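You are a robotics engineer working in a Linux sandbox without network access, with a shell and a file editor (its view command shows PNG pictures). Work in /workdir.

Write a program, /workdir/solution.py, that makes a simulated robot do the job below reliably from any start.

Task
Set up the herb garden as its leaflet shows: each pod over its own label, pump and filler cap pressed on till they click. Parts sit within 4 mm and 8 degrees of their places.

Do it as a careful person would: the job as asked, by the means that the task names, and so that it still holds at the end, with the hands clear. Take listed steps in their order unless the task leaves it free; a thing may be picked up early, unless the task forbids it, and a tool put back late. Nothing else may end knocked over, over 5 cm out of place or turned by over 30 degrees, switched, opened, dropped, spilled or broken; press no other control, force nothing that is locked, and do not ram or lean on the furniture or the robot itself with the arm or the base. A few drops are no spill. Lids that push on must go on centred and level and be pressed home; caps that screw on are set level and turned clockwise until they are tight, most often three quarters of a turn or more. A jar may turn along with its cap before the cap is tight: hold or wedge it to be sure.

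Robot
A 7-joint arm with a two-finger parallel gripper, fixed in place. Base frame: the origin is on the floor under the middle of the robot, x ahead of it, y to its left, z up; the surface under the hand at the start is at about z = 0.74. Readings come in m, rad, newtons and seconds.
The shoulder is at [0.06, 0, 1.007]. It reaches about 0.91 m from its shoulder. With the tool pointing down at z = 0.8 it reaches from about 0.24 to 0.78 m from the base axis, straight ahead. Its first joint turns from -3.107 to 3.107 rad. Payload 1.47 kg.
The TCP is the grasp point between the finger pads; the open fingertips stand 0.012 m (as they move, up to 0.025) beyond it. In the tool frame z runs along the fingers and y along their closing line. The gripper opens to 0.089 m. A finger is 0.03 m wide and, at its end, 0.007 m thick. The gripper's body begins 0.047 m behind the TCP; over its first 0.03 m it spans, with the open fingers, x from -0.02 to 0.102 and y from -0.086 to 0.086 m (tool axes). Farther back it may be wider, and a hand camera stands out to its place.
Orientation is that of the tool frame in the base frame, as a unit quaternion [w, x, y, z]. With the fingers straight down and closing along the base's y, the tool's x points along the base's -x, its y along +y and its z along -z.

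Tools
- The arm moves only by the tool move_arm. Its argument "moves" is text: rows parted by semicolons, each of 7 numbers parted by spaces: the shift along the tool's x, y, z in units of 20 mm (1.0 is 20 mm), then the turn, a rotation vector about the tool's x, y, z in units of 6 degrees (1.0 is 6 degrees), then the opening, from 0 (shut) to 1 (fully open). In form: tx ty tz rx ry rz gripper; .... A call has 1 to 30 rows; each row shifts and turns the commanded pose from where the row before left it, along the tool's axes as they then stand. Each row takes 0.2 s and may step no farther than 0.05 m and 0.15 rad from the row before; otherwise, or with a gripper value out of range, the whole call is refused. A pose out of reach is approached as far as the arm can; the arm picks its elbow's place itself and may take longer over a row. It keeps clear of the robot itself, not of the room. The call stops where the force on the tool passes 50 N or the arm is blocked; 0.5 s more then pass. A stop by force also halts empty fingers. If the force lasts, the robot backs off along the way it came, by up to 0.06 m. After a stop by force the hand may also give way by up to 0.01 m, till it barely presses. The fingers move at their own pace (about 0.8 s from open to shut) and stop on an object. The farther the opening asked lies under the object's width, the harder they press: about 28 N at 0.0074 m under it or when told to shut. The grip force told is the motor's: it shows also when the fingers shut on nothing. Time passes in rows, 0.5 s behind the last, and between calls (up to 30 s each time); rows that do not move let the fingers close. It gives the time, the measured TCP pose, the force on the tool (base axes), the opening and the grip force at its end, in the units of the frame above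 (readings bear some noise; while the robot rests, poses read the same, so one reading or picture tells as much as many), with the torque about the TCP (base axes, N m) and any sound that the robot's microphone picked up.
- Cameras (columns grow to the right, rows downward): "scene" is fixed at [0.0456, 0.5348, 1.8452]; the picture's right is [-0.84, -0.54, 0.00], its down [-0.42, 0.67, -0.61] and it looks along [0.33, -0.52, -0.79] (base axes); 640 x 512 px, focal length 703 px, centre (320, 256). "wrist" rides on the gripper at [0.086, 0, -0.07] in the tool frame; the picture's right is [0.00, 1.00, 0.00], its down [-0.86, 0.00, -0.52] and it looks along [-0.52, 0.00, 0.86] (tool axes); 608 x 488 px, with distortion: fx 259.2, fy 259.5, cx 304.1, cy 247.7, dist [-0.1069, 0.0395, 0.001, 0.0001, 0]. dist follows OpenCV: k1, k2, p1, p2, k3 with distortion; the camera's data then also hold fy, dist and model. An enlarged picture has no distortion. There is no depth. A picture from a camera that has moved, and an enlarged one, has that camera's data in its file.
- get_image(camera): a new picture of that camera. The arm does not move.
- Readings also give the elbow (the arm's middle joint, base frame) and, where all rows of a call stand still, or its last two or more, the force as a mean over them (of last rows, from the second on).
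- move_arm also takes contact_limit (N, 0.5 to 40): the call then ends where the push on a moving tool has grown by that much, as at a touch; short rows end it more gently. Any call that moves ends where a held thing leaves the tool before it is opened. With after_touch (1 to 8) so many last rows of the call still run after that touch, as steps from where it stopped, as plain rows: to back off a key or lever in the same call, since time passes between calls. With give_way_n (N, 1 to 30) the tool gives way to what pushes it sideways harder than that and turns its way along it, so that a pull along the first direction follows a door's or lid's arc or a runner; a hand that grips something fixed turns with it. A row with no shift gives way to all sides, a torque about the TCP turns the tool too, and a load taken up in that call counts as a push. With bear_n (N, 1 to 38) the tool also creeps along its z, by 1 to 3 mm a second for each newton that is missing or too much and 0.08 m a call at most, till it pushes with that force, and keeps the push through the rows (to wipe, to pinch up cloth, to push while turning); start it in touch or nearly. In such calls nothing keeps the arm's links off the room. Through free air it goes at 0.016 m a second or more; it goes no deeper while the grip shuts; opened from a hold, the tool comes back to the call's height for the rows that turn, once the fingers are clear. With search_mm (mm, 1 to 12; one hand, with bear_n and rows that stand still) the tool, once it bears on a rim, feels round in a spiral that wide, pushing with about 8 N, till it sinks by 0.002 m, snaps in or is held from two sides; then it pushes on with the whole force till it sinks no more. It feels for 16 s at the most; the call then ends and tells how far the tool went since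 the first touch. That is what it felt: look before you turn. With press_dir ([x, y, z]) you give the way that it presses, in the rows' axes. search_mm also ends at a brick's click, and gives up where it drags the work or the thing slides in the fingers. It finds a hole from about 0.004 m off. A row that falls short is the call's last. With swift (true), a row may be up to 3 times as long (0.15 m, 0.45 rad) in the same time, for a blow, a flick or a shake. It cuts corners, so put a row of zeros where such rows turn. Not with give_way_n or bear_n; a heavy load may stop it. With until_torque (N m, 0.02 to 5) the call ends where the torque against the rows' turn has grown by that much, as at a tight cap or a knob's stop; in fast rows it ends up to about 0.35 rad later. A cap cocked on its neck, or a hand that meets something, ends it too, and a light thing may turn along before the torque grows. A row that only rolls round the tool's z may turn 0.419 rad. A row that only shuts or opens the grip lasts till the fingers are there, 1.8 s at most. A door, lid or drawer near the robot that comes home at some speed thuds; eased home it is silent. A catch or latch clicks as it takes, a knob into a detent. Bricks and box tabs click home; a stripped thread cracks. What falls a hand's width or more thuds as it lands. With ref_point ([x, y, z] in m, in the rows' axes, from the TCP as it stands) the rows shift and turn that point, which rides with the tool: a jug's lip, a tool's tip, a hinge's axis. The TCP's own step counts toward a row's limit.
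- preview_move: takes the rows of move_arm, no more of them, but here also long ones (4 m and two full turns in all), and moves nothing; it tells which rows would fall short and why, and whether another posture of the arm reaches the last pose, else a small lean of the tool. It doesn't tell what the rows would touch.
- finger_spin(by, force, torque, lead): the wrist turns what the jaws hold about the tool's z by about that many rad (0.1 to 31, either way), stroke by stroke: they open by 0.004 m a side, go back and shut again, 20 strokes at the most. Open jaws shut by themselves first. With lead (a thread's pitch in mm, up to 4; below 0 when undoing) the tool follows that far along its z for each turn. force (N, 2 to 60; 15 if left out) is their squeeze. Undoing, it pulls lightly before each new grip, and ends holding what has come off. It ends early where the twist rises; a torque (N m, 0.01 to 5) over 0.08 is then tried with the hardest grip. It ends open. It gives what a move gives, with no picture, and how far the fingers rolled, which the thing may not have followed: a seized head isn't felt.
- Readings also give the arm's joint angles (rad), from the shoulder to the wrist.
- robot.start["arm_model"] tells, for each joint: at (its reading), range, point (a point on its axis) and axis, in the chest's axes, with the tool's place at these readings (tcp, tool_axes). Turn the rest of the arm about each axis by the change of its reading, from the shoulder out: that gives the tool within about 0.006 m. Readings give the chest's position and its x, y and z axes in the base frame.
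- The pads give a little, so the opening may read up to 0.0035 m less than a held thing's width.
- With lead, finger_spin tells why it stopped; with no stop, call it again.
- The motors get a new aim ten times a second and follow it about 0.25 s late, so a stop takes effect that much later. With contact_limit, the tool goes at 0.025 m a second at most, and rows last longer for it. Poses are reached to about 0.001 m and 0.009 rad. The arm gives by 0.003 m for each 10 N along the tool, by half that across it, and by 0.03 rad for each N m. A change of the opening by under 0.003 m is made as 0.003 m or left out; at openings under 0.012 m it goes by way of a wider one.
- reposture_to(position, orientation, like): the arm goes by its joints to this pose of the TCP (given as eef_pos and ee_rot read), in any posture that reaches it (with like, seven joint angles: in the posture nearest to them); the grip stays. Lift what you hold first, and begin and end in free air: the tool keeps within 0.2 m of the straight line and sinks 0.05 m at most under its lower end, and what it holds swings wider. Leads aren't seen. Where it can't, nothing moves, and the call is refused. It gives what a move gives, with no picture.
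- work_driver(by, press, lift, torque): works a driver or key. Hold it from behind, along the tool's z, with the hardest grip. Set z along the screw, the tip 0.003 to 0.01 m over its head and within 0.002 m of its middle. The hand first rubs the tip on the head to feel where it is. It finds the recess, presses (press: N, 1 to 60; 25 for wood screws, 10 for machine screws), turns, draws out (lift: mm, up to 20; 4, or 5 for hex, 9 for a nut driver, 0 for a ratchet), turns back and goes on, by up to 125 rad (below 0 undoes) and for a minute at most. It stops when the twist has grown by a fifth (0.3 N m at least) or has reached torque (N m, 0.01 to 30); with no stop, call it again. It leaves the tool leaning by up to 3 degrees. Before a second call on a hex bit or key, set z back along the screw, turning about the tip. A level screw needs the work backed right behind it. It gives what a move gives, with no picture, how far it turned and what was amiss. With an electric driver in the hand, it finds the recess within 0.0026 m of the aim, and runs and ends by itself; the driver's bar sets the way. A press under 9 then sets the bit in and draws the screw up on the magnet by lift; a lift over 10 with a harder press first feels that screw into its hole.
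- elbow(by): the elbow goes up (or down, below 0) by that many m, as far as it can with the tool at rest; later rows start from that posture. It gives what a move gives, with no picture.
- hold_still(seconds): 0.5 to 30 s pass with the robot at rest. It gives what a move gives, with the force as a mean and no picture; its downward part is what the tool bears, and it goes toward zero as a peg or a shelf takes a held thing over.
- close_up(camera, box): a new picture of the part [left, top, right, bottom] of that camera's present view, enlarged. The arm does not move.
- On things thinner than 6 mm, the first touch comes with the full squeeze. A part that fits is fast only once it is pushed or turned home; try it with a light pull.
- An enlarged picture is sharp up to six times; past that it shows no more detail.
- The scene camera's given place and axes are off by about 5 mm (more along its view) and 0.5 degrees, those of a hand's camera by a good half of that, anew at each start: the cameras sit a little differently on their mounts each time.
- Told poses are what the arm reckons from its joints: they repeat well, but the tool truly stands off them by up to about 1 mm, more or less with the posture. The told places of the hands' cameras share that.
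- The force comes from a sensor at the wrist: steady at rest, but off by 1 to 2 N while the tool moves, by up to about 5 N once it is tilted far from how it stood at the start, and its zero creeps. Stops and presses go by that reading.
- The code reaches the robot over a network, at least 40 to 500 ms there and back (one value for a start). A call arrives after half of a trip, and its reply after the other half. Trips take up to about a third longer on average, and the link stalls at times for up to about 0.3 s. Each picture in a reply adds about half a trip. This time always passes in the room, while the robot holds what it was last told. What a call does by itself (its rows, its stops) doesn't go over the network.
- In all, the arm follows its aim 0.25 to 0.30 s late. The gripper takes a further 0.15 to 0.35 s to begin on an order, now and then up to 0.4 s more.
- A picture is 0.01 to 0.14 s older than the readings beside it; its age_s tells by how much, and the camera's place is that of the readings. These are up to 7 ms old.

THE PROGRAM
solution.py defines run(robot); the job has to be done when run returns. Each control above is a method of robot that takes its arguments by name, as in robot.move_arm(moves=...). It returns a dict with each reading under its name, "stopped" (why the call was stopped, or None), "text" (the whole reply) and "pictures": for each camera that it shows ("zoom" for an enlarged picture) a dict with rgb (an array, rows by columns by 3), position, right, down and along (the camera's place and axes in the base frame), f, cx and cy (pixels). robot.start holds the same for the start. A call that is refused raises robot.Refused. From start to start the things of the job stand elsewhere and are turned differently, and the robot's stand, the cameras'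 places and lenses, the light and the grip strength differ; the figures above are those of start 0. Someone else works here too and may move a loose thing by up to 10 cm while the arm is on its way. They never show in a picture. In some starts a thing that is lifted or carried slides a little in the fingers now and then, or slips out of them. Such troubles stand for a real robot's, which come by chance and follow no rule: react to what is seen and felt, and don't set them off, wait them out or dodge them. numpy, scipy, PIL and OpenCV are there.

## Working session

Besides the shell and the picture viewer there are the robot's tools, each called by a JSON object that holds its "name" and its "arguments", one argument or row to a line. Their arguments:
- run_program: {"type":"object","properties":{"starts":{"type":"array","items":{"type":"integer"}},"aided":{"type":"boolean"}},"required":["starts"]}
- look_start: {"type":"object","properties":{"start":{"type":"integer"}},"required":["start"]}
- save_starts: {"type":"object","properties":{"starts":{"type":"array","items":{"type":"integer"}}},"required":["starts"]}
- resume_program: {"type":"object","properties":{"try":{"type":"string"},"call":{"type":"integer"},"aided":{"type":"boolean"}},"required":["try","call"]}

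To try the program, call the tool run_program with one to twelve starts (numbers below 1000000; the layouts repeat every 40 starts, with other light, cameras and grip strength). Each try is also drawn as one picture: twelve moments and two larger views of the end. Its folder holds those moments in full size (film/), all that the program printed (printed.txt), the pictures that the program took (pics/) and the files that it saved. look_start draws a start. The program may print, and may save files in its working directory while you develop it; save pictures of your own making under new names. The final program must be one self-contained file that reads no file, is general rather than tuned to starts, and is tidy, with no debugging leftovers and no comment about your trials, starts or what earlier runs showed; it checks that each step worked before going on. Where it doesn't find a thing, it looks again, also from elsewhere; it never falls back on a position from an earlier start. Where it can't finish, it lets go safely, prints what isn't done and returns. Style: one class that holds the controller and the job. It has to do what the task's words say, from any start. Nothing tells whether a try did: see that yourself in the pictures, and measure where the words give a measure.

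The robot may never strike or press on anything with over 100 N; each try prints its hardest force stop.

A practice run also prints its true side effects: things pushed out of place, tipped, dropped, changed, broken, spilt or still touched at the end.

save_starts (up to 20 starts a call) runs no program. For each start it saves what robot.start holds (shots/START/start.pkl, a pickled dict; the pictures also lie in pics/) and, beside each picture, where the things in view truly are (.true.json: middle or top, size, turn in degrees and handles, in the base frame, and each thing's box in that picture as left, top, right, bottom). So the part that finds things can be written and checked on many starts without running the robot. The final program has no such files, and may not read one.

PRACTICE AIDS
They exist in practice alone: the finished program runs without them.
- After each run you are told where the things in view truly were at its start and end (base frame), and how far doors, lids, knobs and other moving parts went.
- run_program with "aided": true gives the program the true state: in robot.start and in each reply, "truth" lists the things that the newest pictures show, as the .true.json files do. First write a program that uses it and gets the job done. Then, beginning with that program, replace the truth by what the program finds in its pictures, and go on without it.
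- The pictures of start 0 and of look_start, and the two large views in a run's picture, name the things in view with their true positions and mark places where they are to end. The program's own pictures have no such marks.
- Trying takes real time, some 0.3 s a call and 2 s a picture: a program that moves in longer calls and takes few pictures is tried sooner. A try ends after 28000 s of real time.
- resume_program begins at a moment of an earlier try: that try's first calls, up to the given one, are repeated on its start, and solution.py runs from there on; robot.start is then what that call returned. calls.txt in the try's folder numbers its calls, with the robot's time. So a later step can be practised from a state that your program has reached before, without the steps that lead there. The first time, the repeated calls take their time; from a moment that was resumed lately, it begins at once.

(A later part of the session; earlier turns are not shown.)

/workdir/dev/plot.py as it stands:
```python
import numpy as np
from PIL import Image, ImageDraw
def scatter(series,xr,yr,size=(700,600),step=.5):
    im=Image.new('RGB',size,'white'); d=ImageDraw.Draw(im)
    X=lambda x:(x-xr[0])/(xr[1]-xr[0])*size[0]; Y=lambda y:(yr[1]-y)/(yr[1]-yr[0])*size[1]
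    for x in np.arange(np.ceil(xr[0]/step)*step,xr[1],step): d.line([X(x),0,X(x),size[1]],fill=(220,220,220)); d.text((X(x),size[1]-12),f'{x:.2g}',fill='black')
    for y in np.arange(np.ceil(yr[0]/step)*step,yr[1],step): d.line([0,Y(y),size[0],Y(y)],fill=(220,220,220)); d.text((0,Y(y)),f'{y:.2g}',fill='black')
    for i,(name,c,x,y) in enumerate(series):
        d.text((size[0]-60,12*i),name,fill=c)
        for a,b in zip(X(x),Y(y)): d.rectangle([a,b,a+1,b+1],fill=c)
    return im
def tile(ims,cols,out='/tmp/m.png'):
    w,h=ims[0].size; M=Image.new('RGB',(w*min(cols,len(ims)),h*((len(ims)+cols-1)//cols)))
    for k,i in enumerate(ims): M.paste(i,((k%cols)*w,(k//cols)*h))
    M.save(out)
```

```bash
cd /workdir; cat src/c_motion.py src/d_vision.py
```

```text
    # ---- The arm ----

    def note(self, reply):
        """Takes over the readings of a reply."""
        w, x, y, z = reply["ee_rot"]
        self.tool = pose(reply["eef_pos"], Rotation.from_quat([x, y, z, w]).as_rotvec())
        self.joints = np.array(reply["joint angles"])
        self.width, self.squeeze = reply["width"], reply["gripper_force"]
        self.force = np.array(reply["wrist_force"])
        self.clicked |= any(sound in str(reply.get("heard")) for sound in ("snap", "click"))
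        return reply

    def chain(self, joints):
        """The tool's poses and the joints' places and axes for rows of joint angles."""
        model = self.robot.start["arm_model"]
        frames = np.tile(pose(self.robot.start["chest position"]), (len(joints), 1, 1))
        places, axes = [], []
        for point, axis, angle in zip(np.array(model["point"]), np.array(model["axis"]),
                                      (joints - model["at"]).T):
            places.append(frames[:, :3, :3] @ point + frames[:, :3, 3])
            axes.append(frames[:, :3, :3] @ axis)
            step = np.tile(np.eye(4), (len(joints), 1, 1))
            step[:, :3, :3] = Rotation.from_rotvec(np.outer(angle, axis)).as_matrix()
            step[:, :3, 3] = point - step[:, :3, :3] @ point
            frames = frames @ step
        tool = pose(model["tcp"], Rotation.from_matrix(np.array(model["tool_axes"]).T).as_rotvec())
        return frames @ tool, np.stack(places, 1), np.stack(axes, 1)

    def postures(self, tools):
        """Joint angles with the elbow on top for tool poses, and how much room the joints keep."""
        bearing = np.arctan2(tools[:, 1, 3], tools[:, 0, 3] - 0.06)
        heading = np.array([self.heading(tool)[0] for tool in tools])
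        joints = np.tile([0.0, 0.2, 0.0, 1.6, 0.0, 1.35, 0.0], (len(tools), 1))
        joints[:, 0], joints[:, 6] = bearing, wrap(np.pi + bearing - heading)
        for _ in range(25):
            reached, places, axes = self.chain(joints)
            error = np.c_[tools[:, :3, 3] - reached[:, :3, 3],
                          0.3 * turn_of(tools @ inv(reached))]
            lever = np.cross(axes, reached[:, None, :3, 3] - places)
            slope = np.concatenate([lever, 0.3 * axes], 2)
            slope[:, 2] = 0
            step = (slope @ np.linalg.solve(slope.transpose(0, 2, 1) @ slope + 1e-4 * np.eye(6),
                                            error[..., None]))[..., 0]
            joints += step / np.maximum(abs(step).max(1, keepdims=True) / 0.4, 1)
            joints[:, 3] = np.maximum(joints[:, 3], 0.35)
        joints[:, 6] = wrap(joints[:, 6])
        low, high = np.array(self.robot.start["arm_model"]["range"]).T
        low[3], low[5] = 0.58, 0.15
        room = np.minimum(joints - low, high - joints).min(1)
        return joints, np.where(norm(error, axis=1) < 0.002, room, -1.0)

    @staticmethod
    def heading(tool):
        """A tool pose's turn about the vertical, and the lean that follows it."""
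        lean = swing(-UP, tool[:3, 2])
        return turn_of(pose(turn=-lean) @ tool @ DOWN)[2], lean

    def arm_clearance(self, joints, solids):
        places = self.chain(joints)[1]
        share = np.linspace(0, 1, 7)[:, None]
        forearm = places[:, None, 3] * (1 - share) + places[:, None, 5] * share
        return distance(forearm, solids).min(1) - 0.06

    @staticmethod
    def gaps(tools, shape, solids):
        """The gap between balls that ride with the tool and each solid, for each tool pose."""
        points = shape[:, :3] @ tools[:, :3, :3].transpose(0, 2, 1) + tools[:, None, :3, 3]
        hubs, reach = points.mean(1), norm(shape[:, :3] - shape[:, :3].mean(0), axis=1) + shape[:, 3]
        gaps = np.full((len(tools), len(solids)), 0.03)
        for column, solid in enumerate(solids):
            near = distance(hubs, [solid]) < reach.max() + 0.03
            gaps[near, column] = (distance(points[near], [solid]) - shape[:, 3]).min(1, initial=0.03)
        return gaps

    def send(self, tools, opening=None, rests=0, **options):
        """Moves through tool poses, one a row; gives why the arm stopped, if it did."""
        if opening is not None:
            self.opening = float(np.clip(opening, 0, FULL_OPENING))
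        steps = [inv(a) @ b for a, b in zip([self.tool] + tools, tools)] + [np.eye(4)] * rests
        rows = [" ".join(f"{value:.4f}" for value in [*step[:3, 3] / 0.02, *turn_of(step) / np.radians(6),
                                                      self.opening / FULL_OPENING]) for step in steps]
        for first in range(0, len(rows), 30):
            reply = self.note(self.robot.move_arm(moves="; ".join(rows[first:first + 30]), **options))
            if reply["stopped"] or "out of reach" in reply["text"]:
                return reply["stopped"] or "out of reach"
        return None

    def between(self, start, end, stride, whole_turns=0):
        """Evenly spaced tool poses from one pose to another."""
        (first, first_lean), (last, last_lean) = self.heading(start), self.heading(end)
        turn = wrap(last - first) + 2 * np.pi * whole_turns
        shift = end[:3, 3] - start[:3, 3]
        count = int(max(norm(shift) / stride, (abs(turn) + norm(last_lean - first_lean)) / 0.135)) + 1
        return [pose(start[:3, 3] + share * shift, first_lean + share * (last_lean - first_lean))
                @ pose(turn=(first + share * turn) * UP) @ DOWN
                for share in np.arange(1, count + 1) / count]

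    def straight(self, goal, stride=0.02, **options):
        return self.send(self.between(self.tool, goal, stride), **options)

    def centre(self, point, target, play):
        """Takes out what a move has left of the sideways error of a point that rides with the tool."""
        for _ in range(4):
            error = (target - carry(self.tool, point)) * (1, 1, 0)
            if norm(error) < play or self.send([pose(0.7 * error) @ self.tool], rests=1):
                break

    def set_fingers(self, opening):
        self.send([], opening, rests=1)

    def within_reach(self, tool):
        """A pose, shifted towards the middle of the arm's range as far as it takes to reach it."""
        outward = tool[:3, 3] * (1, 1, 0)
        way = unit(outward) * np.sign(0.45 - norm(outward))
        tools = np.array([pose(way * shift) @ tool for shift in np.arange(0, 0.4, 0.015)])
        return tools[np.minimum(self.postures(tools)[1], 0.08).argmax()]

    def routes(self, goal):
        """Ways up, across and down to a pose, the lowest first."""
        start = self.tool
        joints = self.postures(np.array([start, goal]))[0]
        roll = self.joints[6] + wrap(joints[0, 6] - self.joints[6])
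        turn = joints[1, 0] - joints[0, 0] - joints[1, 6] + roll
        shortest = wrap(self.heading(goal)[0] - self.heading(start)[0])
        whole_turns = round((turn - shortest) / (2 * np.pi))
        stride = 0.04 if self.held is None else 0.025
        lowest = max(start[2, 3], goal[2, 3])
        for height in np.arange(lowest, max(lowest + 0.01, 1.25), 0.03):
            corners = [self.within_reach(raised(end, height - end[2, 3])) for end in (start, goal)]
            yield (self.between(start, corners[0], stride) + corners[:1]
                   + self.between(*corners, stride, whole_turns) + corners[1:]
                   + self.between(corners[1], goal, stride))

    def clear_route(self, goal, opening):
        """The lowest route to a pose that keeps well clear of everything."""
        solids = self.obstacles()
        shape = finger_solids(self.width) + HAND_BODY + HAND_CAMERA
        if self.held is None:
            shape += finger_solids(opening)
        else:
            shape += placed(self.in_hand, SHAPES[self.held.kind].solids)
        shape = balls(shape)
        ends = self.gaps(np.array([self.tool, goal]), shape, solids).min(0)
        wanted, best = np.minimum(0.02, ends - 0.001), (np.inf, None)
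        for route in self.routes(goal):
            tools = np.array(route)
            halves = tools.copy()
            halves[1:, :3, 3] = (tools[1:, :3, 3] + tools[:-1, :3, 3]) / 2
            gaps = self.gaps(np.concatenate([tools, halves]), shape, solids).min(0)
            lack = (wanted - gaps).max()
            if lack >= best[0] or (gaps < np.minimum(0.002, wanted)).any():
                continue
            joints, room = self.postures(tools)
            lack = max(lack, 0.01 - self.arm_clearance(joints, solids[len(ROBOT_COLUMN):]).min())
            lack += 0.01 * (room.min() < -0.05)
            best = min(best, (lack, route), key=lambda option: option[0])
            if lack <= 0:
                break
        if best[0] > 0.03:
            raise Setback("no clear route")
        return best[1]

    def travel(self, goal, opening=None):
        opening = self.opening if opening is None else opening
        for _ in range(3):
            stopped = self.send(self.clear_route(goal, opening), opening, rests=1)
            if stopped != "out of reach":
                break
        if stopped or norm(self.tool[:3, 3] - goal[:3, 3]) > 0.01:
            raise Setback(f"the arm did not get there ({stopped})")

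    # ---- Seeing ----

    def photograph(self, points):
        """A view of the hand camera, enlarged to take in the points."""
        lens = self.robot.start["pictures"]["wrist"]
        size, local = np.array(lens["rgb"].shape[1::-1]), carry(inv(self.tool @ CAMERA), points).reshape(-1, 3)
        slopes = np.clip(local[:, :2] / np.maximum(local[:, 2:], 0.01), -0.8, (0.8, 0.6))
        low, high = lens["f"] * np.array([slopes.min(0), slopes.max(0)]) + (lens["cx"], lens["cy"])
        half = np.clip(((high - low + 40) / size).max(), 0.25, 0.75) * size / 2
        middle = np.clip((low + high) / 2, half + 1, size - half - 1)
        reply = self.robot.close_up(camera="wrist", box=[int(side) for side in (*middle - half, *middle + half)])
        return self.view_of(reply["pictures"]["zoom"])

    def view_of(self, picture):
        told = np.eye(4)
        told[:3] = np.array([picture[key] for key in ("right", "down", "along", "position")]).T
        return Record(rgb=cv2.GaussianBlur(picture["rgb"].astype(np.float32), (0, 0), 0.9), told=told,
                      f=picture["f"], centre=np.array([picture["cx"], picture["cy"]]) - 0.5,
                      hand=placed(self.tool, finger_solids(self.width) + HAND_BODY[:1]))

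    def pixels(self, view, points):
        local = carry(inv(view.told @ self.correction), points)
        return (view.f * local[..., :2] / np.maximum(local[..., 2:], 1e-3) + view.centre).astype(np.float32)

    def sample(self, view, image, points):
        """A picture's values where rows of points show in it."""
        return cv2.remap(image, self.pixels(view, points), None, cv2.INTER_LINEAR,
                         borderMode=cv2.BORDER_REPLICATE)

    def in_sight(self, view, points, solids):
        pixels = self.pixels(view, points)
        inside = ((pixels > 4) & (pixels < np.array(view.rgb.shape[1::-1]) - 5)).all(1)
        inside[inside] = ~hidden(points[inside], (view.told @ self.correction)[:3, 3], solids + view.hand)
        return inside

    def likeness(self, colours, kind):
        """How much colours look like those of a part, from 0 to 1."""
        middle, spread = np.float32(SHAPES[kind].tint)
        return 1 / (1 + (((tints(colours) - self.balance - middle) / spread) ** 2).sum(-1) ** 3)

    def balance_colours(self, views):
        """Takes the colour cast from the white things and the wooden board, which fill the views."""
        values = np.vstack([tints(view.rgb[::4, ::4]).reshape(-1, 3) for view in views])
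        values = values[(abs(values[:, 1]) < 0.13) & (values[:, 2] > np.median(values[:, 2]) - 0.4)]
        whites = np.arange(-0.3, 0.7, 0.01)
        counts = [[np.count_nonzero(abs(values[:, 0] - white - more) < 0.05) for white in whites]
                  for more in (0, 0.46)]
        white = whites[np.prod(counts, 0, float).argmax()]
        board = values[abs(values[:, 0] - white - 0.46) < 0.1]
        self.balance = np.float32(np.median(board, 0) - (0.46, 0, 0))

    def edges_seen(self, view, kind, frame, solids):
        """A part's edges in a view: places, directions, normals, shades and the side the part is on."""
        shape, eye = SHAPES[kind], (inv(frame) @ view.told @ self.correction)[:3, 3]
        edges = np.vstack([shape.edges, flanks(shape.profile, eye)])
        edges = edges[self.in_sight(view, carry(frame, edges[:, :3]), solids)]
        edges = edges[~hidden(edges[:, :3], eye, shape.core)]
        places, directions, shades = edges[:, :3], edges[:, 3:6], edges[:, 6]
        normals = unit(np.cross(eye - places, directions))
        left, right = (hidden(2 * (places + offset * normals) - eye, eye, shape.core)
                       for offset in (0.0015, -0.0015))
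        return (carry(frame, places), directions @ frame[:3, :3].T, normals @ frame[:3, :3].T,
                shades, left.astype(float) - right)

    def measure(self, view, kind, frame, solids, span):
        """How far, along their normals, the picture shows a part's edges from where they are expected."""
        places, directions, normals, shades, sides = self.edges_seen(view, kind, frame, solids)
        if not len(places):
            return np.empty((0, 9))
        pixel = norm(places - view.told[:3, 3], axis=1) / view.f
        step = np.maximum(span / 8, 0.7 * pixel)
        shifts = np.outer(step, np.arange(-13, 14))
        across = places[:, None] + shifts[..., None] * normals[:, None]
        colours = np.mean([self.sample(view, view.rgb, across + (along * pixel[:, None] * directions)[:, None])
                           for along in (-2, 0, 2)], 0)
        rise = (2 * (colours[:, 4:-2] - colours[:, 2:-4]) + colours[:, 5:-1] - colours[:, 1:-5]) / 3
        slope = norm(rise, axis=2)
        contrast = slope / (colours[:, 3:-3].mean(2) + 40)
        like = self.likeness(colours, kind)
        fitting = 1 + 2 * np.maximum(sides[:, None] * (like[:, 6:] - like[:, :-6]), -0.4)
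        peaks = (slope >= np.roll(slope, 1, 1)) & (slope > np.roll(slope, -1, 1)) & (contrast > 0.025)
        peaks[:, [0, -1]] = False
        merit = (peaks * (rise[..., 2] * shades[:, None] >= 0) * np.minimum(contrast, 0.5) ** 0.5 * fitting
                 * np.exp(-(shifts[:, 3:-3] / (span + 1.5 * pixel[:, None])) ** 2))
        rows, best = np.arange(len(places)), np.clip(merit.argmax(1), 1, 19)
        before, top, after = (slope[rows, best + beside] for beside in (-1, 0, 1))
        between = np.clip(0.5 * (before - after) / np.minimum(before - 2 * top + after, -1e-6), -1, 1)
        offsets = np.where(merit.max(1) > 0.01, (best - 10 + between) * step, 1.0)
        return np.c_[places, normals, offsets, pixel, sides]

    def fit(self, kind, frame, views, solids, slack=ANY_WAY, span=0.006, axes=None, calibrate=False):
        """Shifts and turns a part till its edges lie on the pictures'; also gives the share that do."""
        axes = frame @ pose(SHAPES[kind].middle) if axes is None else axes
        stiffness = 1 / np.r_[slack, np.repeat([0.003, 0.006] if calibrate else 1e-7, 6 // (1 + calibrate))] ** 2
        relative, correction, total = inv(axes) @ frame, self.correction, np.zeros(12)
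        for span in np.geomspace(span, 0.0008, 6):
            slopes, found = [], [self.measure(view, kind, frame, solids, span) for view in views]
            for view, edges in zip(views, found):
                slopes.append(np.hstack([sign * np.c_[edges[:, 3:6] @ base[:3, :3], np.cross(
                    edges[:, :3] - base[:3, 3], edges[:, 3:6]) @ base[:3, :3]]
                    for sign, base in ((1, axes @ pose(total[:3])), (-1, view.told))]))
            slopes, (offsets, pixel) = np.vstack(slopes), np.vstack(found)[:, 6:8].T
            noise, step = 0.0003 + 0.6 * pixel, np.zeros(12)
            for _ in range(5):
                misses = offsets - slopes @ step
                weights = (0.4 / noise / (1 + (misses / (noise + span / 2)) ** 2)) ** 2
                step = np.linalg.solve(slopes.T * weights @ slopes + np.diag(stiffness),
                                       slopes.T @ (weights * offsets) - stiffness * total)
            total += step
            frame = axes @ pose(total[:3], total[3:6]) @ relative
            self.correction = correction @ pose(total[6:9], total[9:])
        return frame, np.count_nonzero(abs(misses) < 1.5 * noise) / (len(misses) + 5)

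    def agreement(self, kind, frame, views, solids, shifts=np.zeros((1, 3))):
        """How much more a part's colour shows inside its outline than outside, for each shift."""
        depths = (0.0015, 0.004) if SHAPES[kind].radius < 0.1 else (0.003, 0.009)
        total, count = np.zeros(len(shifts)), 10
        for view in views:
            places, _, normals, _, sides = self.edges_seen(view, kind, frame, solids)
            places, inward = places[sides != 0] + shifts[:, None], (normals * sides[:, None])[sides != 0]
            count += len(inward)
            for depth, sign in product(depths if len(inward) else (), (1, -1)):
                total += sign * self.sample(view, self.map_of(view, kind), places + sign * depth * inward).sum(1) / 2
        return total / count

    def map_of(self, view, kind):
        maps = view.__dict__.setdefault("maps", {})
        if kind not in maps:
            maps[kind] = self.likeness(view.rgb, kind)
        return maps[kind]

    def spots(self, kind, views, area):
        """Places about a frame where the views agree on a patch of the part's colour, best first."""
        shape = SHAPES[kind]
        grid = carry(area, np.mgrid[-0.34:0.26:0.004, -0.52:0.52:0.004, 0.005:0.1:0.015].T)
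        rows = grid.reshape(-1, *grid.shape[2:])
        votes, voters = np.zeros(rows.shape[:2]), 0.7
        for view in views:
            pixels = self.pixels(view, rows)
            inside = ((pixels > 0) & (pixels < view.rgb.shape[1::-1])).all(-1)
            votes += inside * self.sample(view, self.map_of(view, kind), rows)
            voters += inside
        votes, size = (votes / voters).reshape(grid.shape[:3]), min(shape.radius, 0.07) / 0.004
        votes = gaussian_filter(votes, (0, size / 3, size / 3)) - gaussian_filter(votes, (0, size, size))
        peaks = (votes == maximum_filter(votes, (5, size, size))) & (votes > 0.02)
        return grid[peaks][np.argsort(-votes[peaks])]

    def poses_near(self, kind, spot, turns, views, solids):
        """A part's likeliest poses round a spot, out of those that rest on what lies beneath it."""
        shape = SHAPES[kind]
        below = spot - np.outer(np.arange(0.002, 0.12, 0.002), UP)
        ground = max(below[distance(below, solids) < 0, 2], default=BOARD_LEVEL)
        steps = np.mgrid[-0.012:0.013:0.004, -0.012:0.013:0.004, -0.006:0.007:0.006]
        shifts, rated = steps.reshape(3, -1).T, []
        views = [view for view in views if self.in_sight(view, spot[None], []).any()]
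        for turn in turns:
            frame = grounded(kind, pose(spot) @ turn @ pose(-shape.middle), ground)
            scores = self.agreement(kind, frame, views, solids, shifts)
            rated.append((scores.max(), pose(shifts[scores.argmax()]) @ frame))
        return [frame for _, frame in sorted(rated, key=lambda pair: -pair[0])[:3]]

    def judge(self, kind, frames, views, solids):
        """The best fit of a part from several starting poses, with its quality from 0 to 1."""
        best = Record(quality=0, support=0, frame=None)
        for frame in frames:
            frame, support = self.fit(kind, frame, views, solids)
            quality = support * (0.5 + 0.5 * (self.agreement(kind, frame, views, solids)[0] if SHAPES[kind].round else 1))
            quality *= np.interp(tilt_of(frame), (8, 20, 100, 150), (1, 0.95, 0.95, 0.8))
            quality *= 0.8 ** sum(kind == other and norm(frame[:3, 3] - place) < 0.015 for other, place in self.false_finds)
            if quality > best.quality:
                best = Record(quality=quality, frame=frame, support=support)
        return best

    def candidates(self, part, views, solids):
        """Lists of poses that a part may be in, the likeliest and the quickest to try first."""
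        kind = part.kind
        if part.frame is not None:
            yield [part.frame]
        if kind == "post":
            yield [self.bench @ POST_STAND]
        if SHAPES[kind].round:
            spots = self.spots(kind, views, self.bench)
            spots = spots[distance(spots, solids) > -0.002][:12]
            for turns, spot in product(([np.eye(4)], FALLEN), spots):
                yield self.poses_near(kind, spot, turns, views, solids)
        else:
            for height in (0, 0.03, 0.06):
                rest = pitch(90) @ pose((-0.009, 0, 0)) if kind == "post" else np.eye(4)
                yield self.outlines(kind, views, raised(self.bench, height), rest)[:4]

    def find(self, part, views):
        """Finds a part in the views, among the things that are not known to be something else."""
        solids, best = self.obstacles(part), Record(quality=0.4, frame=None)
        for frames in self.candidates(part, views, solids):
            found = self.judge(part.kind, frames, views, solids)
            if found.quality > best.quality and distance(carry(found.frame, [SHAPES[part.kind].middle]), solids)[0] > -0.004:
                best = found
            if best.quality > (0.45 if part.kind == "post" else 0.6):
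                break
        part.frame = best.frame
        return best

    def outlines(self, kind, views, area, rest=np.eye(4)):
        """Poses on a level at which a large part's top edges match the views', best first."""
        cell, edges = 0.002, SHAPES[kind].edges
        edges = np.c_[carry(rest, edges[:, :3]), edges[:, 3:6] @ rest[:3, :3].T]
        level = np.quantile(edges[:, 2], 0.65)
        edges = edges[abs(edges[:, 2] - level) < 0.002]
        grid = carry(area, np.mgrid[-0.45:0.3495:cell, -0.64:0.6395:cell, level:level + 1][..., 0].transpose(1, 2, 0))
        field, voters = 0, 0.5
        for view in views:
            plan = cv2.GaussianBlur(np.log(self.sample(view, view.rgb, grid) + 20), (0, 0), 0.6)
            along_x, along_y = np.gradient(plan, axis=(0, 1))
            doubled = ((along_x + 1j * along_y) ** 2).mean(2)
            pixels = self.pixels(view, grid)
            inside = ((pixels > 0) & (pixels < view.rgb.shape[1::-1])).all(-1)
            field, voters = field + inside * doubled / (abs(doubled) + 0.03 ** 2), voters + inside
        spectrum, found = fft2(gaussian_filter(field / voters, 0.7)), []
        for yaw in range(0, 360, 3):
            places, directions = carry(spin(yaw), edges[:, :3]), carry(spin(yaw), edges[:, 3:6])
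            pattern = np.zeros(field.shape, np.complex64)
            np.add.at(pattern, tuple(np.round(places[:, :2] / cell).astype(int).T),
                      -(directions[:, 0] + 1j * directions[:, 1]) ** 2)
            scores = ifft2(spectrum * fft2(pattern).conj()).real
            best = np.unravel_index(scores.argmax(), scores.shape)
            found.append((scores[best] / len(edges), yaw, grid[best] - area[:3, 3] - level * UP))
        scores = np.array([score for score, _, _ in found])
        peaks = np.flatnonzero(scores == maximum_filter(scores, 5, mode="wrap"))
        return [pose(found[peak][2]) @ area @ spin(found[peak][1]) @ rest for peak in peaks[np.argsort(-scores[peaks])]]

    def calibrate(self, tank, views):
        """Finds how the camera sits on the hand from views of the tank, the first two from opposite sides."""
        first, second = (self.outlines("tank", [view], tank)[0] for view in views[:2])
        tank = pose((second - first)[:3, 3] / 2) @ first
        rays = unit(carry(inv(views[0].told), [carry(frame, 0.06 * UP) for frame in (first, tank)]))
        self.correction = self.correction @ pose(turn=swing(*rays))
        for used, span in ((views[:2], 0.004), (views, 0.004), (views, 0.002)):
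            tank, support = self.fit("tank", tank, used, [], LEVEL, span, calibrate=True)
        return tank, support

    def read_labels(self, views):
        """The herbs in the order of the holes, by the colours of the labels on the tank's front."""
        scores = np.zeros((len(HOLES), len(HERBS)))
        for (hole, y), view in product(enumerate(HOLES), views):
            patch = np.mgrid[-0.0552:0, y - 0.023:y + 0.024:0.002, 0.029:0.042:0.002].reshape(3, -1).T
            patch = carry(self.tank.frame, patch)
            patch = patch[self.in_sight(view, patch, self.obstacles())]
            if len(patch):
                scores[hole] += [self.sample(view, self.map_of(view, herb), patch[None]).sum() for herb in HERBS]
        order = max(permutations(range(3)), key=lambda order: scores[range(3), order].sum())
        if np.count_nonzero(scores[range(3), order] > 20) < 2:
            raise Setback("the labels cannot be read")
        return [HERBS[herb] for herb in order]

    def find_leaflet(self, views):
        """Finds where the leaning leaflet stands: there its print looks the same in all the views."""
        face = carry(pitch(30), np.mgrid[0:1, -0.2:0.2:0.0015, 0.005:0.1:0.0015][:, 0].T)
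        prints = [np.log(view.rgb[..., 1] + 20) for view in views]
        prints = [np.clip(picture - cv2.GaussianBlur(picture, (0, 0), 4), -0.2, 0.2) for picture in prints]
        feet = [LEAFLET_FOOT @ pose((shift, 0, 0)) @ spin(yaw)
                for shift in np.arange(-0.04, 0.05, 0.002) for yaw in (0, 2, -2, 5, -5)]
        scores = []
        for foot in feet:
            seen = np.array([cv2.remap(picture, self.pixels(view, carry(self.bench @ foot, face)), None,
                                       cv2.INTER_LINEAR) for view, picture in zip(views, prints)])
            scores.append((seen.sum(0) ** 2).sum() / (seen ** 2).sum())
        self.leaflet = feet[np.argmax(scores)]
        return np.reshape(scores, (-1, 5))
```

```bash
cd /workdir; cat src/e_plan.py src/f_job.py
```

```text
    # ---- Choosing grips ----

    def obstacles(self, but=None):
        if self.bench is None:
            return ROBOT_COLUMN + [UNEXPLORED]
        solids = ROBOT_COLUMN + placed(self.bench, [BOARD, TABLE, STAND_BLOCK] + placed(self.leaflet, LEAFLET))
        for part in self.parts:
            if part is not but and part is not self.held and part.frame is not None:
                solids += placed(part.frame, SHAPES[part.kind].solids)
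        return solids

    def costs(self, tools, width, play, solids):
        """How bad tool poses are for taking or leaving a part; endless where the hand cannot go."""
        shape = balls(finger_solids(width) + finger_solids(width + 2 * play) + HAND_BODY + HAND_CAMERA)
        costs = np.full(len(tools), np.inf)
        free = np.flatnonzero(self.gaps(tools, shape, placed(self.bench, [TABLE])).min(1) > 0.001)
        if len(free):
            gaps = np.min([self.gaps(tools[free] @ pose(-back * UP), shape, solids)
                           for back in (0, 0.025, 0.05)], 0)
            free, gaps = free[gaps.min(1) > 0.001], gaps[gaps.min(1) > 0.001]
        if len(free):
            joints, room = self.postures(tools[free])
            arm = self.arm_clearance(joints, solids[len(ROBOT_COLUMN):])
            beside = self.gaps(tools[free], shape, placed(self.bench, SURROUNDINGS))
            costs[free] = (((1 - np.minimum(gaps / 0.012, 1)) ** 2).sum(1)
                           + np.clip(-beside / 0.02, 0, 3).sum(1) + 5 * np.maximum(0.35 - room, 0)
                           + (1 + tools[free, 2, 2]) + np.where((room > 0.03) & (arm > 0.01), 0, np.inf))
        for bump in self.bumps:
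            costs += 4 * np.exp(-(norm(tools[:, :3, 3] - bump[:3, 3], axis=1) / 0.02) ** 2
                                - (norm(tools[:, :3, 2] - bump[:3, 2], axis=1) / 0.4) ** 2)
        return costs

    def way(self, part, hold, frame, drops=(0,), in_hand=None):
        """The cheapest tool pose for a grip on a part at a pose, and from how high it would be let go."""
        tool = hold.tool if in_hand is None else inv(in_hand)
        options = [(frame @ spin(turn) @ tool, drop) for turn in SHAPES[part.kind].turns for drop in drops]
        costs = self.costs(np.array([raised(*option) for option in options]), hold.width,
                           0.005 if frame is part.frame else 0.003, self.obstacles(part))
        costs += np.array([drop / 0.015 for _, drop in options])
        tool, drop = options[costs.argmin()]
        return Record(cost=hold.cost / 2 + costs.min(), hold=hold, tool=tool, drop=drop)

    def plan(self, part, seat, drops):
        """The cheapest way to take a part so that it can be left at a seat."""
        best = Record(cost=np.inf)
        for hold in SHAPES[part.kind].grips:
            if hold.cost + 1 > best.cost:
                break
            way = self.way(part, hold, part.frame)
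            if way.cost < best.cost:
                way.cost += self.way(part, hold, seat, drops).cost
                best = min(best, way, key=lambda option: option.cost)
        return best

    def free_places(self, part):
        """Two places on the board with much room round them and within easy reach."""
        places = carry(self.bench, np.mgrid[-0.2:0.09:0.02, -0.32:0.33:0.02, 0:1].reshape(3, -1).T)
        others = [solid for solid in self.obstacles(part) if carry(solid[0], solid[1])[2] > BOARD_LEVEL + 0.002]
        merit = (np.minimum(distance(places + 0.01 * UP, others), 0.12)
                 - 0.3 * np.maximum(abs(norm(places[:, :2], axis=1) - 0.48) - 0.1, 0))
        first = places[merit.argmax()]
        return first, places[np.where(norm(places - first, axis=1) > 0.12, merit, -1).argmax()]

    def detour(self, part, seat, drops):
        """The cheapest way to put a part down elsewhere, so that a new grip can take it to its seat."""
        shape, best = SHAPES[part.kind], Record(cost=np.inf)
        takes, leaves = (sorted((self.way(part, hold, *end) for hold in shape.grips), key=lambda way: way.cost)[:14]
                         for end in ((part.frame,), (seat, drops)))
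        rests = [spin(yaw) @ pitch(90 if len(shape.turns) > 1 else 0) for yaw in range(0, 360, 45)]
        for place, rest in product(self.free_places(part), [np.eye(4)] + rests):
            stage = grounded(part.kind, pose(place) @ rest @ pose(-shape.middle), BOARD_LEVEL)
            there, onward = ([way.cost + self.way(part, way.hold, stage).cost if way.cost < best.cost else np.inf
                              for way in ways] for ways in (takes, leaves))
            cost, way = 1 + np.hypot(min(there), min(onward)), takes[np.argmin(there)]
            if cost < best.cost:
                best = Record(cost=cost, hold=way.hold, tool=way.tool, stage=stage)
        return best

    def viewpoint(self, part, views):
        """A tool pose with a clear view of a part, from another side than the views so far."""
        shape, solids = SHAPES[part.kind], self.obstacles(part)
        middle, edges = carry(part.frame, shape.middle), carry(part.frame, shape.edges[::3, :3])
        tools = np.array([pose(middle) @ spin(yaw) @ pitch(lean) @ DOWN @ pose((-0.02, 0, -shape.radius - back))
                          for yaw, lean, back in product(range(0, 360, 30), (0, 20, -20), (0.06, 0.13))])
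        eyes = (tools @ CAMERA)[:, :3, 3]
        costs = self.costs(tools, self.opening, 0, self.obstacles()) + 4 * norm(eyes - middle, axis=1)
        costs += 0.15 * norm(turn_of(inv(self.tool) @ tools), axis=1)
        fingers = finger_solids(self.opening)
        costs += [5 * hidden(edges, eye, solids + placed(tool, fingers)).mean() for tool, eye in zip(tools, eyes)]
        for view in views:
            costs += 8 * np.maximum(0.65 - norm(unit(eyes - middle) - unit(view.told[:3, 3] - middle), axis=1), 0)
        if costs.min() == np.inf:
            raise Setback(f"no view of the {part.kind}")
        return tools[costs.argmin()]

    # ---- Looking round ----

    def look_down(self, area, eye, aim, heading):
        """A wide view from high above, given the camera's place and its aim on a level."""
        eye, aim = carry(area, [(*eye, 0.39), (*aim, 0)])
        tools = np.array([pose(place, swing(-UP, unit(aim - place))) @ spin(heading) @ pitch(16) @ DOWN
                          @ pose(-CAMERA[:3, 3]) for place in np.linspace(eye, (0.45, 0, eye[2]), 25)])
        self.travel(tools[np.minimum(self.postures(tools)[1], 0.15).argmax()], FULL_OPENING)
        return self.photograph(carry(self.tool @ CAMERA, [(-0.62, -0.8, 1), (0.62, 0.2, 1)]))

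    def find_tank(self):
        for x, y in ((0.53, -0.17), (0.5, 0.1), (0.42, -0.42), (0.4, 0.35), (0.53, -0.1)):
            area = pose((x, y, BOARD_LEVEL))
            views = [self.look_down(area, (-0.05, 0), (0, 0), 90)]
            frame = self.outlines("tank", views, area)[0]
            if self.judge("tank", [frame], views, []).quality > 0.6:
                self.bench = self.tank.frame = frame
                return
        raise Setback("the tank is not to be seen")

    def sweep(self):
        """Wide views of the whole bench; the first two show its middle from opposite sides."""
        views = [self.look_down(self.bench, (x, way * y), (aim, 1.1 * way * y), heading)
                 for x, aim, way, heading in ((-0.16, -0.07, 1, 90), (0.03, -0.01, -1, 270)) for y in (-0.3, -0.15, 0, 0.15, 0.3)]
        return sorted(views, key=lambda view: abs(carry(inv(self.bench), view.told[:3, 3])[1]))

    def get_bearings(self):
        """Finds the tank, calibrates the camera on it, and finds the parts and the labels."""
        self.find_tank()
        wide, near = self.sweep(), []
        self.balance_colours(wide)
        for x, heading in ((-0.05, 315), (0, 225), (0, 135), (-0.05, 45)):
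            self.travel(self.within_reach(self.bench @ pose((x, 0, 0.14)) @ spin(heading) @ DOWN))
            near.append(self.photograph(self.outline_of(self.tank)))
        frame, support = self.calibrate(self.bench, wide + near)
        if support < 0.6:
            raise Setback("the camera cannot be calibrated")
        self.bench = self.tank.frame = frame
        self.survey(wide)
        return self.read_labels(wide + near)

    def survey(self, views):
        """Finds every part that is not yet in its place."""
        self.find_leaflet(views)
        loose = [(part, part.frame) for part in self.parts if not part.seated]
        for part, _ in loose:
            part.frame = None
        for part, last_seen in loose:
            part.frame = last_seen
            self.find(part, views)

    @staticmethod
    def outline_of(part):
        return carry(part.frame, SHAPES[part.kind].edges[:, :3])

    def inspect(self, part):
        """Measures a part from close by and from two sides."""
        views = []
        for _ in range(2):
            self.travel(self.viewpoint(part, views))
            views.append(self.photograph(self.outline_of(part)[:, None] + 0.02 * np.r_[np.eye(3), -np.eye(3)]))
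        solids = self.obstacles(part)
        found = self.judge(part.kind, [part.frame], views, solids)
        if found.support < 0.7 and SHAPES[part.kind].round:
            spot = carry(part.frame, SHAPES[part.kind].middle)
            frames = [frame for turns in ([np.eye(4)], FALLEN) for frame in self.poses_near(part.kind, spot, turns, views, solids)]
            found = max(found, self.judge(part.kind, frames, views, solids), key=lambda option: option.quality)
        if found.quality < 0.4:
            self.false_finds.append((part.kind, part.frame[:3, 3]))
            raise Setback(f"the {part.kind} is not where it was")
        part.frame = found.frame
        return views

    def seat_of(self, step, views=()):
        """A step's place, after the views have shown how far the light tank has been shoved."""
        owner = step.owner.part
        if views:
            frame, support = self.fit(owner.kind, owner.frame, views, self.obstacles(owner) + self.load(), NUDGED, 0.004)
            shift = frame @ inv(owner.frame)
            for part in self.parts:
                if part.seated and support > 0.5:
                    part.frame = shift @ part.frame
        return owner.frame @ step.place

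    def load(self):
        return [] if self.held is None else placed(self.tool @ self.in_hand, SHAPES[self.held.kind].solids)

    # ---- Handling ----

    def take(self, part, way):
        shape = SHAPES[part.kind]
        self.travel(way.tool @ pose(-0.05 * UP), way.hold.width + 0.01)
        view = self.photograph(self.outline_of(part))
        frame, support = self.fit(part.kind, part.frame, [view], self.obstacles(part), NUDGED, 0.002,
                                  pose(carry(part.frame, way.hold.point)))
        if support < 0.45:
            raise Setback(f"the {part.kind} has moved")
        tool, part.frame = frame @ inv(part.frame) @ way.tool, frame
        if self.straight(tool, 0.003, contact_limit=4) and norm(self.tool[:3, 3] - tool[:3, 3]) > 0.003:
            self.bumps.append(tool)
            raise Setback(f"the hand met something by the {part.kind}")
        self.set_fingers(way.hold.width - (0.004 if shape.round else 0.008))
        self.held, self.hold, self.taken_at = part, way.hold, self.tool
        self.in_hand = inv(self.tool) @ frame
        self.in_hand[1, 3] -= carry(self.in_hand, way.hold.point)[1]
        if self.squeeze < 3 or abs(self.width - way.hold.width + 0.001) > 0.003:
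            raise Setback(f"the fingers missed the {part.kind}")
        if self.straight(raised(self.tool, 0.04)):
            raise Setback(f"the {part.kind} did not come up")

    def check_grip(self, view):
        """Measures how the held part sits in the fingers now."""
        pivot = pose(carry(self.in_hand, self.hold.point))
        best = 0, None
        for sink, swivel in ((0, 0), (0.005, 0), (-0.005, 0), (0, 14), (0, -14), (0, 30), (0, -30)):
            axes = self.tool @ pose(sink * UP) @ pivot @ pitch(swivel)
            frame, support = self.fit(self.held.kind, axes @ inv(pivot) @ self.in_hand, [view], [], IN_THE_FINGERS, 0.004, axes)
            if support > best[0] + 0.03:
                best = support, frame
            if best[0] > 0.7:
                break
        if best[0] < 0.4:
            raise Setback(f"the {self.held.kind} is not held as it should be")
        self.in_hand = inv(self.tool) @ best[1]

    def nearest_turn(self, kind, frame, to):
        """Of the poses in which a part looks the same, the one that is turned least from another."""
        return max((frame @ spin(turn) for turn in SHAPES[kind].turns), key=lambda option: np.trace(option.T[:3, :3] @ to[:3, :3]))

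    def insert(self, part, step):
        """Lowers the held part into its place; where it catches, lifts it, looks again and feels beside."""
        shape = SHAPES[part.kind]
        for nudge in ((0, 0), (0, 0), (1.5, 0), (-1.5, 0), (0, 1.2), (0, -1.2), (3, 0), (-3, 0)):
            seat = self.seat_of(step)
            way = self.way(part, self.hold, seat, step.drops, self.in_hand)
            if way.cost == np.inf:
                raise Setback(f"the {part.kind} cannot be put in with this grip")
            self.travel(pose(seat[:3, :3] @ step.sight) @ raised(way.tool, step.mouth))
            around = self.outline_of(step.owner.part)
            around = around[norm(around - raised(seat, step.mouth)[:3, 3], axis=1) < shape.radius + 0.05]
            view = self.photograph(np.vstack([around, carry(self.tool @ self.in_hand, shape.edges[:, :3])]))
            self.check_grip(view)
            seat = self.nearest_turn(part.kind, self.seat_of(step, [view]), self.tool @ self.in_hand)
            seat = pose(np.array([*nudge, 0]) / 1000 @ self.tool[:3, :3].T * (1, 1, 0)) @ seat
            self.straight(raised(seat, step.mouth + 0.005) @ inv(self.in_hand), rests=1)
            self.centre(self.in_hand[:3, 3], seat[:3, 3], step.play)
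            way_down = (self.tool @ self.in_hand)[2, 3] - seat[2, 3] - (way.drop or -0.005)
            stopped = self.straight(raised(self.tool, -way_down), 0.003, contact_limit=4)
            part.frame = self.tool @ self.in_hand
            if self.squeeze < 3 or part.frame[2, 3] - seat[2, 3] < way.drop + step.catch:
                part.frame = seat
                return self.release()
            self.straight(raised(self.tool, 0.03))
        raise Setback(f"the {part.kind} does not go in")

    def release(self):
        self.set_fingers(self.hold.width + 0.006)
        self.held = None
        self.straight(self.tool @ pose(-0.05 * UP))

    def put_down(self, tool):
        self.travel(raised(tool, 0.03))
        self.straight(raised(tool, -0.002), 0.003, contact_limit=4)
        self.held.frame = self.tool @ self.in_hand
        self.release()

    def press(self, part, step):
        """Presses a part home with the fingertips till it clicks."""
        opening, top = step.press
        tools = np.array([pose(carry(part.frame, top * UP) + tip_reach(opening) * UP) @ spin(yaw) @ DOWN
                          for yaw in range(0, 360, 15)])
        tool = tools[self.costs(tools, opening, 0, self.obstacles(part)).argmin()]
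        self.travel(raised(tool, 0.012), opening)
        rest = self.force
        self.straight(raised(tool, -0.003), 0.003, contact_limit=3)
        for _ in range(12):
            push = self.force - rest
            if self.clicked or push[2] > 45 or self.send([pose((*push[:2] * 0.00015, -0.0015)) @ self.tool], rests=1):
                break
        self.straight(raised(self.tool, 0.05))

    def let_go(self):
        """Puts back what the hand still holds, and draws the hand clear."""
        if self.held is not None and self.squeeze > 3:
            try:
                return self.put_down(self.taken_at)
            except Setback:
                pass
        if self.held is not None:
            self.held.frame = grounded(self.held.kind, self.tool @ self.in_hand, BOARD_LEVEL)
            return self.release()
        self.straight(self.within_reach(self.tool @ pose(-0.03 * UP)))

    # ---- The job ----

    def sits(self, part, seat):
        error = inv(seat) @ self.nearest_turn(part.kind, part.frame, seat)
        return (norm(error[:2, 3]) < 0.004 and abs(error[2, 3]) < 0.003 and tilt_of(error) < 7
                and (SHAPES[part.kind].round or abs(turn_of(error)[2]) < 0.12))

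    def advance(self, step):
        """Does the next thing that a step needs; tells whether the step is done."""
        seat = self.seat_of(step)
        part = min((part for part in self.parts if part.kind == step.kind and not part.seated and part.frame is not None),
                   key=lambda part: norm(part.frame[:3, 3] - seat[:3, 3]), default=None)
        if part is None:
            raise Setback(f"no {step.kind} is to be seen")
        if not (step.press and self.clicked):
            views = self.inspect(part)
            if norm(part.frame[:3, 3] - seat[:3, 3]) < 0.02:
                seat = self.seat_of(step, views)
            if step.press and any(self.sits(part, raised(seat, proud)) for proud in (0, 0.003)):
                self.press(part, step)
                return False
        if self.clicked if step.press else self.sits(part, seat):
            part.frame, part.seated, step.part = seat, True, part
            return True
        way = self.plan(part, seat, step.drops)
        if way.cost > 5:
            way = min(way, self.detour(part, seat, step.drops), key=lambda option: option.cost)
        if way.cost == np.inf:
            raise Setback(f"the hand cannot get at the {step.kind}")
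        self.take(part, way)
        if hasattr(way, "stage"):
            self.put_down(self.way(part, way.hold, way.stage, (0,), self.in_hand).tool)
        else:
            self.insert(part, step)
        return False

    def complete(self, step):
        self.clicked = False
        for _ in range(12):
            try:
                if self.advance(step):
                    return
            except Setback as trouble:
                print(f"Looking again: {trouble}.")
                self.let_go()
                self.survey(self.sweep())
        raise Setback(f"the {step.kind} could not be put in its place")

    def run(self):
        try:
            herbs = self.get_bearings()
            for step in leaflet_steps(Record(part=self.tank), herbs):
                self.complete(step)
            print("The herb garden is set up.")
        except (Setback, self.robot.Refused) as trouble:
            left = [part.kind for part in self.parts if not part.seated]
            print(f"Stopped: {trouble}. Not in place: {', '.join(left)}.")
            self.let_go()
        self.straight(self.within_reach(raised(self.tool, 0.05)))


def run(robot):
    HerbGarden(robot).run()
```

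```bash
cd /workdir; cat dev/hook_log.py dev/off.py dev/lg.sh; cat /tmp/t3.py; ls runs dev
```

```text
# ======== dev hook ========
exec(r'''
import pickle,time,traceback
KIND={'level float':'float','planter deck':'deck','grow basket':'basket','basil pod':'basil','sage pod':'sage','dill pod':'dill','sprouting dome':'dome','lamp post':'post','grow lamp':'lamp','water pump':'pump','filler cap':'cap','planter tank':'tank'}
HH={'pump':.036,'float':.078,'deck':.026,'basket':.05,'dome':.031,'cap':.016,'post':.19,'lamp':.028,'tank':.06}
def centre_of(kind,frame): return carry(frame,[{'lamp':-.039,'tank':.0175}.get(kind,0),0,HH.get(kind,.055)/2])
def run(robot):
    np.set_printoptions(suppress=True,linewidth=200)
    L=open('log.txt','w'); S=Record(truth=robot.start.get('truth') or [],last=robot.start,meta=[],stack=[],t0=time.time(),n=0,judged=[])
    def log(*a): print(*a,file=L,flush=True)
    def err(kind,frame,axes=np.eye(4)):
        if frame is None: return 'NONE'
        T=[t for t in S.truth if KIND.get(t['name'])==kind]; c=centre_of(kind,frame)
        if not T: return f't{tilt_of(frame):.1f}'
        t=min(T,key=lambda t:norm(c-t['centre'])); y=''
        if kind in('deck','lamp','tank','post'): y=f" yaw{(np.degrees(np.arctan2(frame[1,0],frame[0,0]))-t['yaw']-90+45)%90-45:.1f}"
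        return f"e{((c-t['centre'])@axes[:3,:3]*1e3).round(1)} t{tilt_of(frame):.1f}/{t['tilt']}{y}"
    class R:
        Refused=robot.Refused; start=robot.start
        def __getattr__(s,name):
            def call(**k):
                r=getattr(robot,name)(**k); S.n+=1
                if r.get('truth'): S.truth=r['truth']
                if name=='move_arm': S.last=r
                if r.get('heard'): log('      HEARD',r['heard'],'call',S.n)
                if r.get('stopped') and 'as much as' not in r['stopped']: log('      stop:',r['stopped'][:70],r['wrist_force'],'call',S.n,S.stack[-1:])
                return r
            return call
    j=HerbGarden(R())
    def wrap_(name,after):
        f=getattr(j,name)
        def g(*a,**k):
            S.stack.append(name)
            try: r=f(*a,**k)
            except Setback as e:
                if name=='advance' or name=='get_bearings': log('  !!SETBACK',e,'call',S.n)
                raise
            finally: S.stack.pop()
            after(r,*a,**k); return r
        setattr(j,name,g)
    def fitted(r,kind,*a,**k): S.fit=r; S.fits=getattr(S,'fits',[])[-8:]+[round(r[1],2)]
    def judged(r,*a,**k): S.judged.append(r)
    def shot(v,*a):
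        S.judged=[]
        S.meta.append(dict(call=S.n,tag='/'.join(S.stack),tool=j.tool.copy(),w=j.width,truth=S.truth,held=j.held and j.held.kind,in_hand=j.in_hand,hold=j.hold and vars(j.hold),correction=j.correction,balance=j.balance,bench=j.bench,parts=[dict(vars(p)) for p in j.parts]))
    wrap_('fit',fitted); wrap_('judge',judged); wrap_('photograph',shot)
    wrap_('calibrate',lambda r,*a: log('calib',round(r[1],2),(j.correction[:3,3]*1e3).round(1),np.degrees(turn_of(j.correction)).round(2),r[0][:3,3].round(4)))
    def found(r,part,views):
        keep=S.truth; S.truth=sum([m['truth'] for m in S.meta[-14:]],[]); log('  find',part.kind,f'q{r.quality:.2f}',err(part.kind,part.frame)); S.truth=keep
    wrap_('find',found)
    wrap_('get_bearings',lambda r: log('labels',r,f'{time.time()-S.t0:.0f}s'))
    wrap_('inspect',lambda r,p: log('  inspect',p.kind,[f'q{x.quality:.2f} s{x.support:.2f}' for x in S.judged],err(p.kind,p.frame),'call',S.n))
    wrap_('plan',lambda r,*a: log('  plan',round(r.cost,1),r.cost<np.inf and (round(r.hold.cost,2),round(tilt_of(r.tool@DOWN)))))
    wrap_('detour',lambda r,*a: log('  detour',round(r.cost,1),r.cost<np.inf and (round(r.hold.cost,2),round(tilt_of(r.tool@DOWN)),round(tilt_of(r.stage)))))
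    wrap_('take',lambda r,p,w: log('  took s',S.fits[-1],'w',j.width,j.squeeze,'call',S.n))
    wrap_('check_grip',lambda r,v: log('  grip s',S.fits[-1],err(j.held.kind,j.tool@j.in_hand,j.tool),'vs plan',(carry(j.in_hand,j.hold.point)-carry(inv(j.hold.tool),j.hold.point)).round(4)*1e3,np.degrees(swing(inv(j.hold.tool)[:3,2],j.in_hand[:3,2])).round(1)))
    wrap_('seat_of',lambda r,st,views=(): views and log('  owner s',S.fits[-1],err(st.owner.part.kind,st.owner.part.frame)))
    def scene(r,v):
        if j.held.kind=='post' and not hasattr(S,'sc'):
            S.sc=1; c=robot.start['pictures']['scene']; q=((j.tool@j.in_hand)[:3,3]-c['position'])@np.array([c['right'],c['down'],c['along']]).T; u=q[:2]/q[2]*c['f']+(c['cx'],c['cy'])
            try: j.robot.close_up(camera='scene',box=[int(x) for x in (u[0]-45,u[1]-36,u[0]+45,u[1]+36)]); shot(v); S.meta[-1]['tag']='scene'
            except Exception as e: log(e)
    wrap_('check_grip',scene)
    def moved(r,goal,stride=.02,**k):
        if stride==.003 and j.held is not None and S.stack[-1]=='insert': log('  down to',round(((j.tool@j.in_hand)[2,3]-j.seat_of(S.step)[2,3])*1e3,1),'F',j.force.round(1))
    wrap_('straight',moved)
    for name in ('insert','press','let_go','sweep','put_down','advance'): wrap_(name,lambda *a:None)
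    comp=j.complete
    def complete(st): S.step=st; log('==',st.kind,'call',S.n,f"sim {S.last['time_s']:.0f}s real {time.time()-S.t0:.0f}s cpu {time.process_time():.0f}s"); comp(st)
    j.complete=complete
    try: j.run()
    except Exception: log(traceback.format_exc()); print('CRASH')
    finally:
        log('end call',S.n,f'{time.time()-S.t0:.0f}s'); pickle.dump(dict(meta=S.meta,start={k:v for k,v in robot.start.items()}),open('meta.pkl','wb'))
''')
import sys,time; sys.path.insert(0,'/workdir/dev')
from data import *
from plot import *
exec(''.join(open('/workdir/src/'+f+'.py').read() for f in 'a_head b_parts b_class c_motion d_vision e_plan f_job'.split())); exec(open('/workdir/dev/truth.py').read())
np.set_printoptions(suppress=True,linewidth=170)
def views_of(j,shots):
    V=[]
    for s in shots:
        j.tool=s['tool']; j.width=s['w']; v=j.view_of(s); v.name=s['name']; v.raw=s['rgb']; V.append(v)
    return V
def setup(n,finger=False):
    d=survey(n); j=HerbGarden(Record(start=d['start'])); V=views_of(j,[s for s in d['shots'][1:] if finger or 'f' not in s['name']]); j.balance_colours(V); return d,j,V
def overlay(j,v,items,solids=(),crop=None,size=(456,366),span=.0008):
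    P=[]
    for kind,frame in items:
        m=j.measure(v,kind,frame,list(solids),span)
        P+=[(p,abs(o)<1.5*(.0003+.6*px),sd) for p,o,px,sd in zip(j.pixels(v,m[:,:3]),m[:,6],m[:,7],m[:,8])]
    im=Image.fromarray(v.raw); b=(0,0,*im.size)
    if crop and P:
        q=np.array([p[0] for p in P]); c=(q.min(0)+q.max(0))/2; h=max(np.ptp(q,axis=0)*[size[1]/size[0],1])/2*crop+3; w=h*size[0]/size[1]; b=(c[0]-w,c[1]-h,c[0]+w,c[1]+h)
    im=im.transform(size,Image.EXTENT,b,Image.BICUBIC); dr=ImageDraw.Draw(im); k=size[0]/(b[2]-b[0])
    for p,ok,sd in P:
        u,w=(p+.5-b[:2])*k; dr.rectangle([u-1,w-1,u,w],fill=((0,255,0) if sd else (0,255,255)) if ok else (255,0,255))
    return im
def label(im,t): ImageDraw.Draw(im).text((2,2),t,fill=(255,0,255)); return im
def calibrated(n):
    d,j,V=setup(n); T=d['tank']
    F,q=j.calibrate(T,[V[i] for i in (1,4,0,2,3,5)]); j.bench=F
    j.tank.frame=F
    return d,j,V,q
import json,pickle,glob
def load(run,pick=lambda m:True):
    run=sorted(glob.glob(f'/workdir/runs/{run}*'),key=len)[0]; D=pickle.load(open(run+'/meta.pkl','rb')); j=HerbGarden(Record(start=D['start'])); V=[]
    files=sorted(glob.glob(run+'/pics/*_zoom.png'),key=lambda f:int(f.split('/')[-1].split('_')[0])); assert len(files)==len(D['meta']),(len(files),len(D['meta']))
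    last=D['meta'][-1]; j.correction,j.balance,j.bench=last['correction'],last['balance'],last['bench']
    for f,m in zip(files,D['meta']):
        if not pick(m): continue
        p=json.load(open(f[:-3]+'json')); p['rgb']=np.array(Image.open(f).convert('RGB')); j.tool=m['tool']; j.width=m['w']
        v=j.view_of(p); v.m=m; v.raw=p['rgb']; v.name=f"{m['call']} {m['tag'].split('/')[-1]}"; V.append(v)
    return j,V
def restore(j,v):
    m=v.m; j.parts=[Record(**p) for p in m['parts']]; j.tank=j.parts[0]; j.tool=m['tool']; j.width=m['w']; j.in_hand=m['in_hand']; j.hold=m['hold'] and Record(**m['hold'])
    j.held=min([p for p in j.parts if p.kind==m['held'] and not p.seated and p.frame is not None],key=lambda p:0) if m['held'] else None
#!/bin/bash
# lg.sh run from to : compact log lines between two patterns
f=/workdir/runs/$1/log.txt
sed -n "/$2/,/$3/p" $f | awk '/find /{ if (split($3,a,"q")>1 && a[2]>=0.55 && $0 !~ /\/[1-9]/) next } {print}' | tr -s ' ' | cut -c1-140
exec(open('/workdir/dev/off.py').read())
H={'pump':.036,'float':.078,'deck':.026,'basket':.05,'dome':.031,'cap':.016,'post':.19,'lamp':.028}
for n in eval(sys.argv[1]):
    d,j,V,q=calibrated(n); TP=true_parts(d['truth']); o=[]; t=time.time()
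    for part in j.parts[1:]:
        kind=part.kind; r=j.find(part,V)
        if r.frame is None: o.append(kind.upper()+':none'); continue
        c=carry(r.frame,[-.039*(kind=='lamp'),0,H.get(kind,.055)/2]); p=min([p for p in TP if p.kind==kind],key=lambda p:norm(p.centre-c)); e=norm(p.centre-c)
        bad=e>.003 or abs(tilt_of(r.frame)-p.tilt)>6
        if bad or r.quality<.65: o.append(f"{kind.upper() if bad else kind}[{e*1e3:.0f}mm t{tilt_of(r.frame):.0f}/{p.tilt} s{r.support:.2f} q{r.quality:.2f}]")
    print(n,' '.join(o),f'{time.time()-t:.0f}s',flush=True)
dev:
build.sh
bundle.py
data.py
hook_log.py
hook_phys.py
hook_survey.py
hook_t.py
lg.sh
lib0.py
meas.py
mont.py
off.py
plot.py
sm.py
truth.py

runs:
002_start0
003_start0
004_start0
005_start0
006_start1
007_start1
008_start0
008_start2
009_start11
009_start13
010_start0
010_start1
010_start2
010_start3
010_start4
010_start5
010_start6
010_start7
010_start8
010_start9
011_start10
011_start11
011_start12
011_start14
011_start15
011_start16
011_start17
011_start18
011_start19
012_start15
012_start17
013_start14
013_start15
013_start17
013_start19
014_start17
015_start17
016_start15
017_start1
017_start10
017_start13
017_start3
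```

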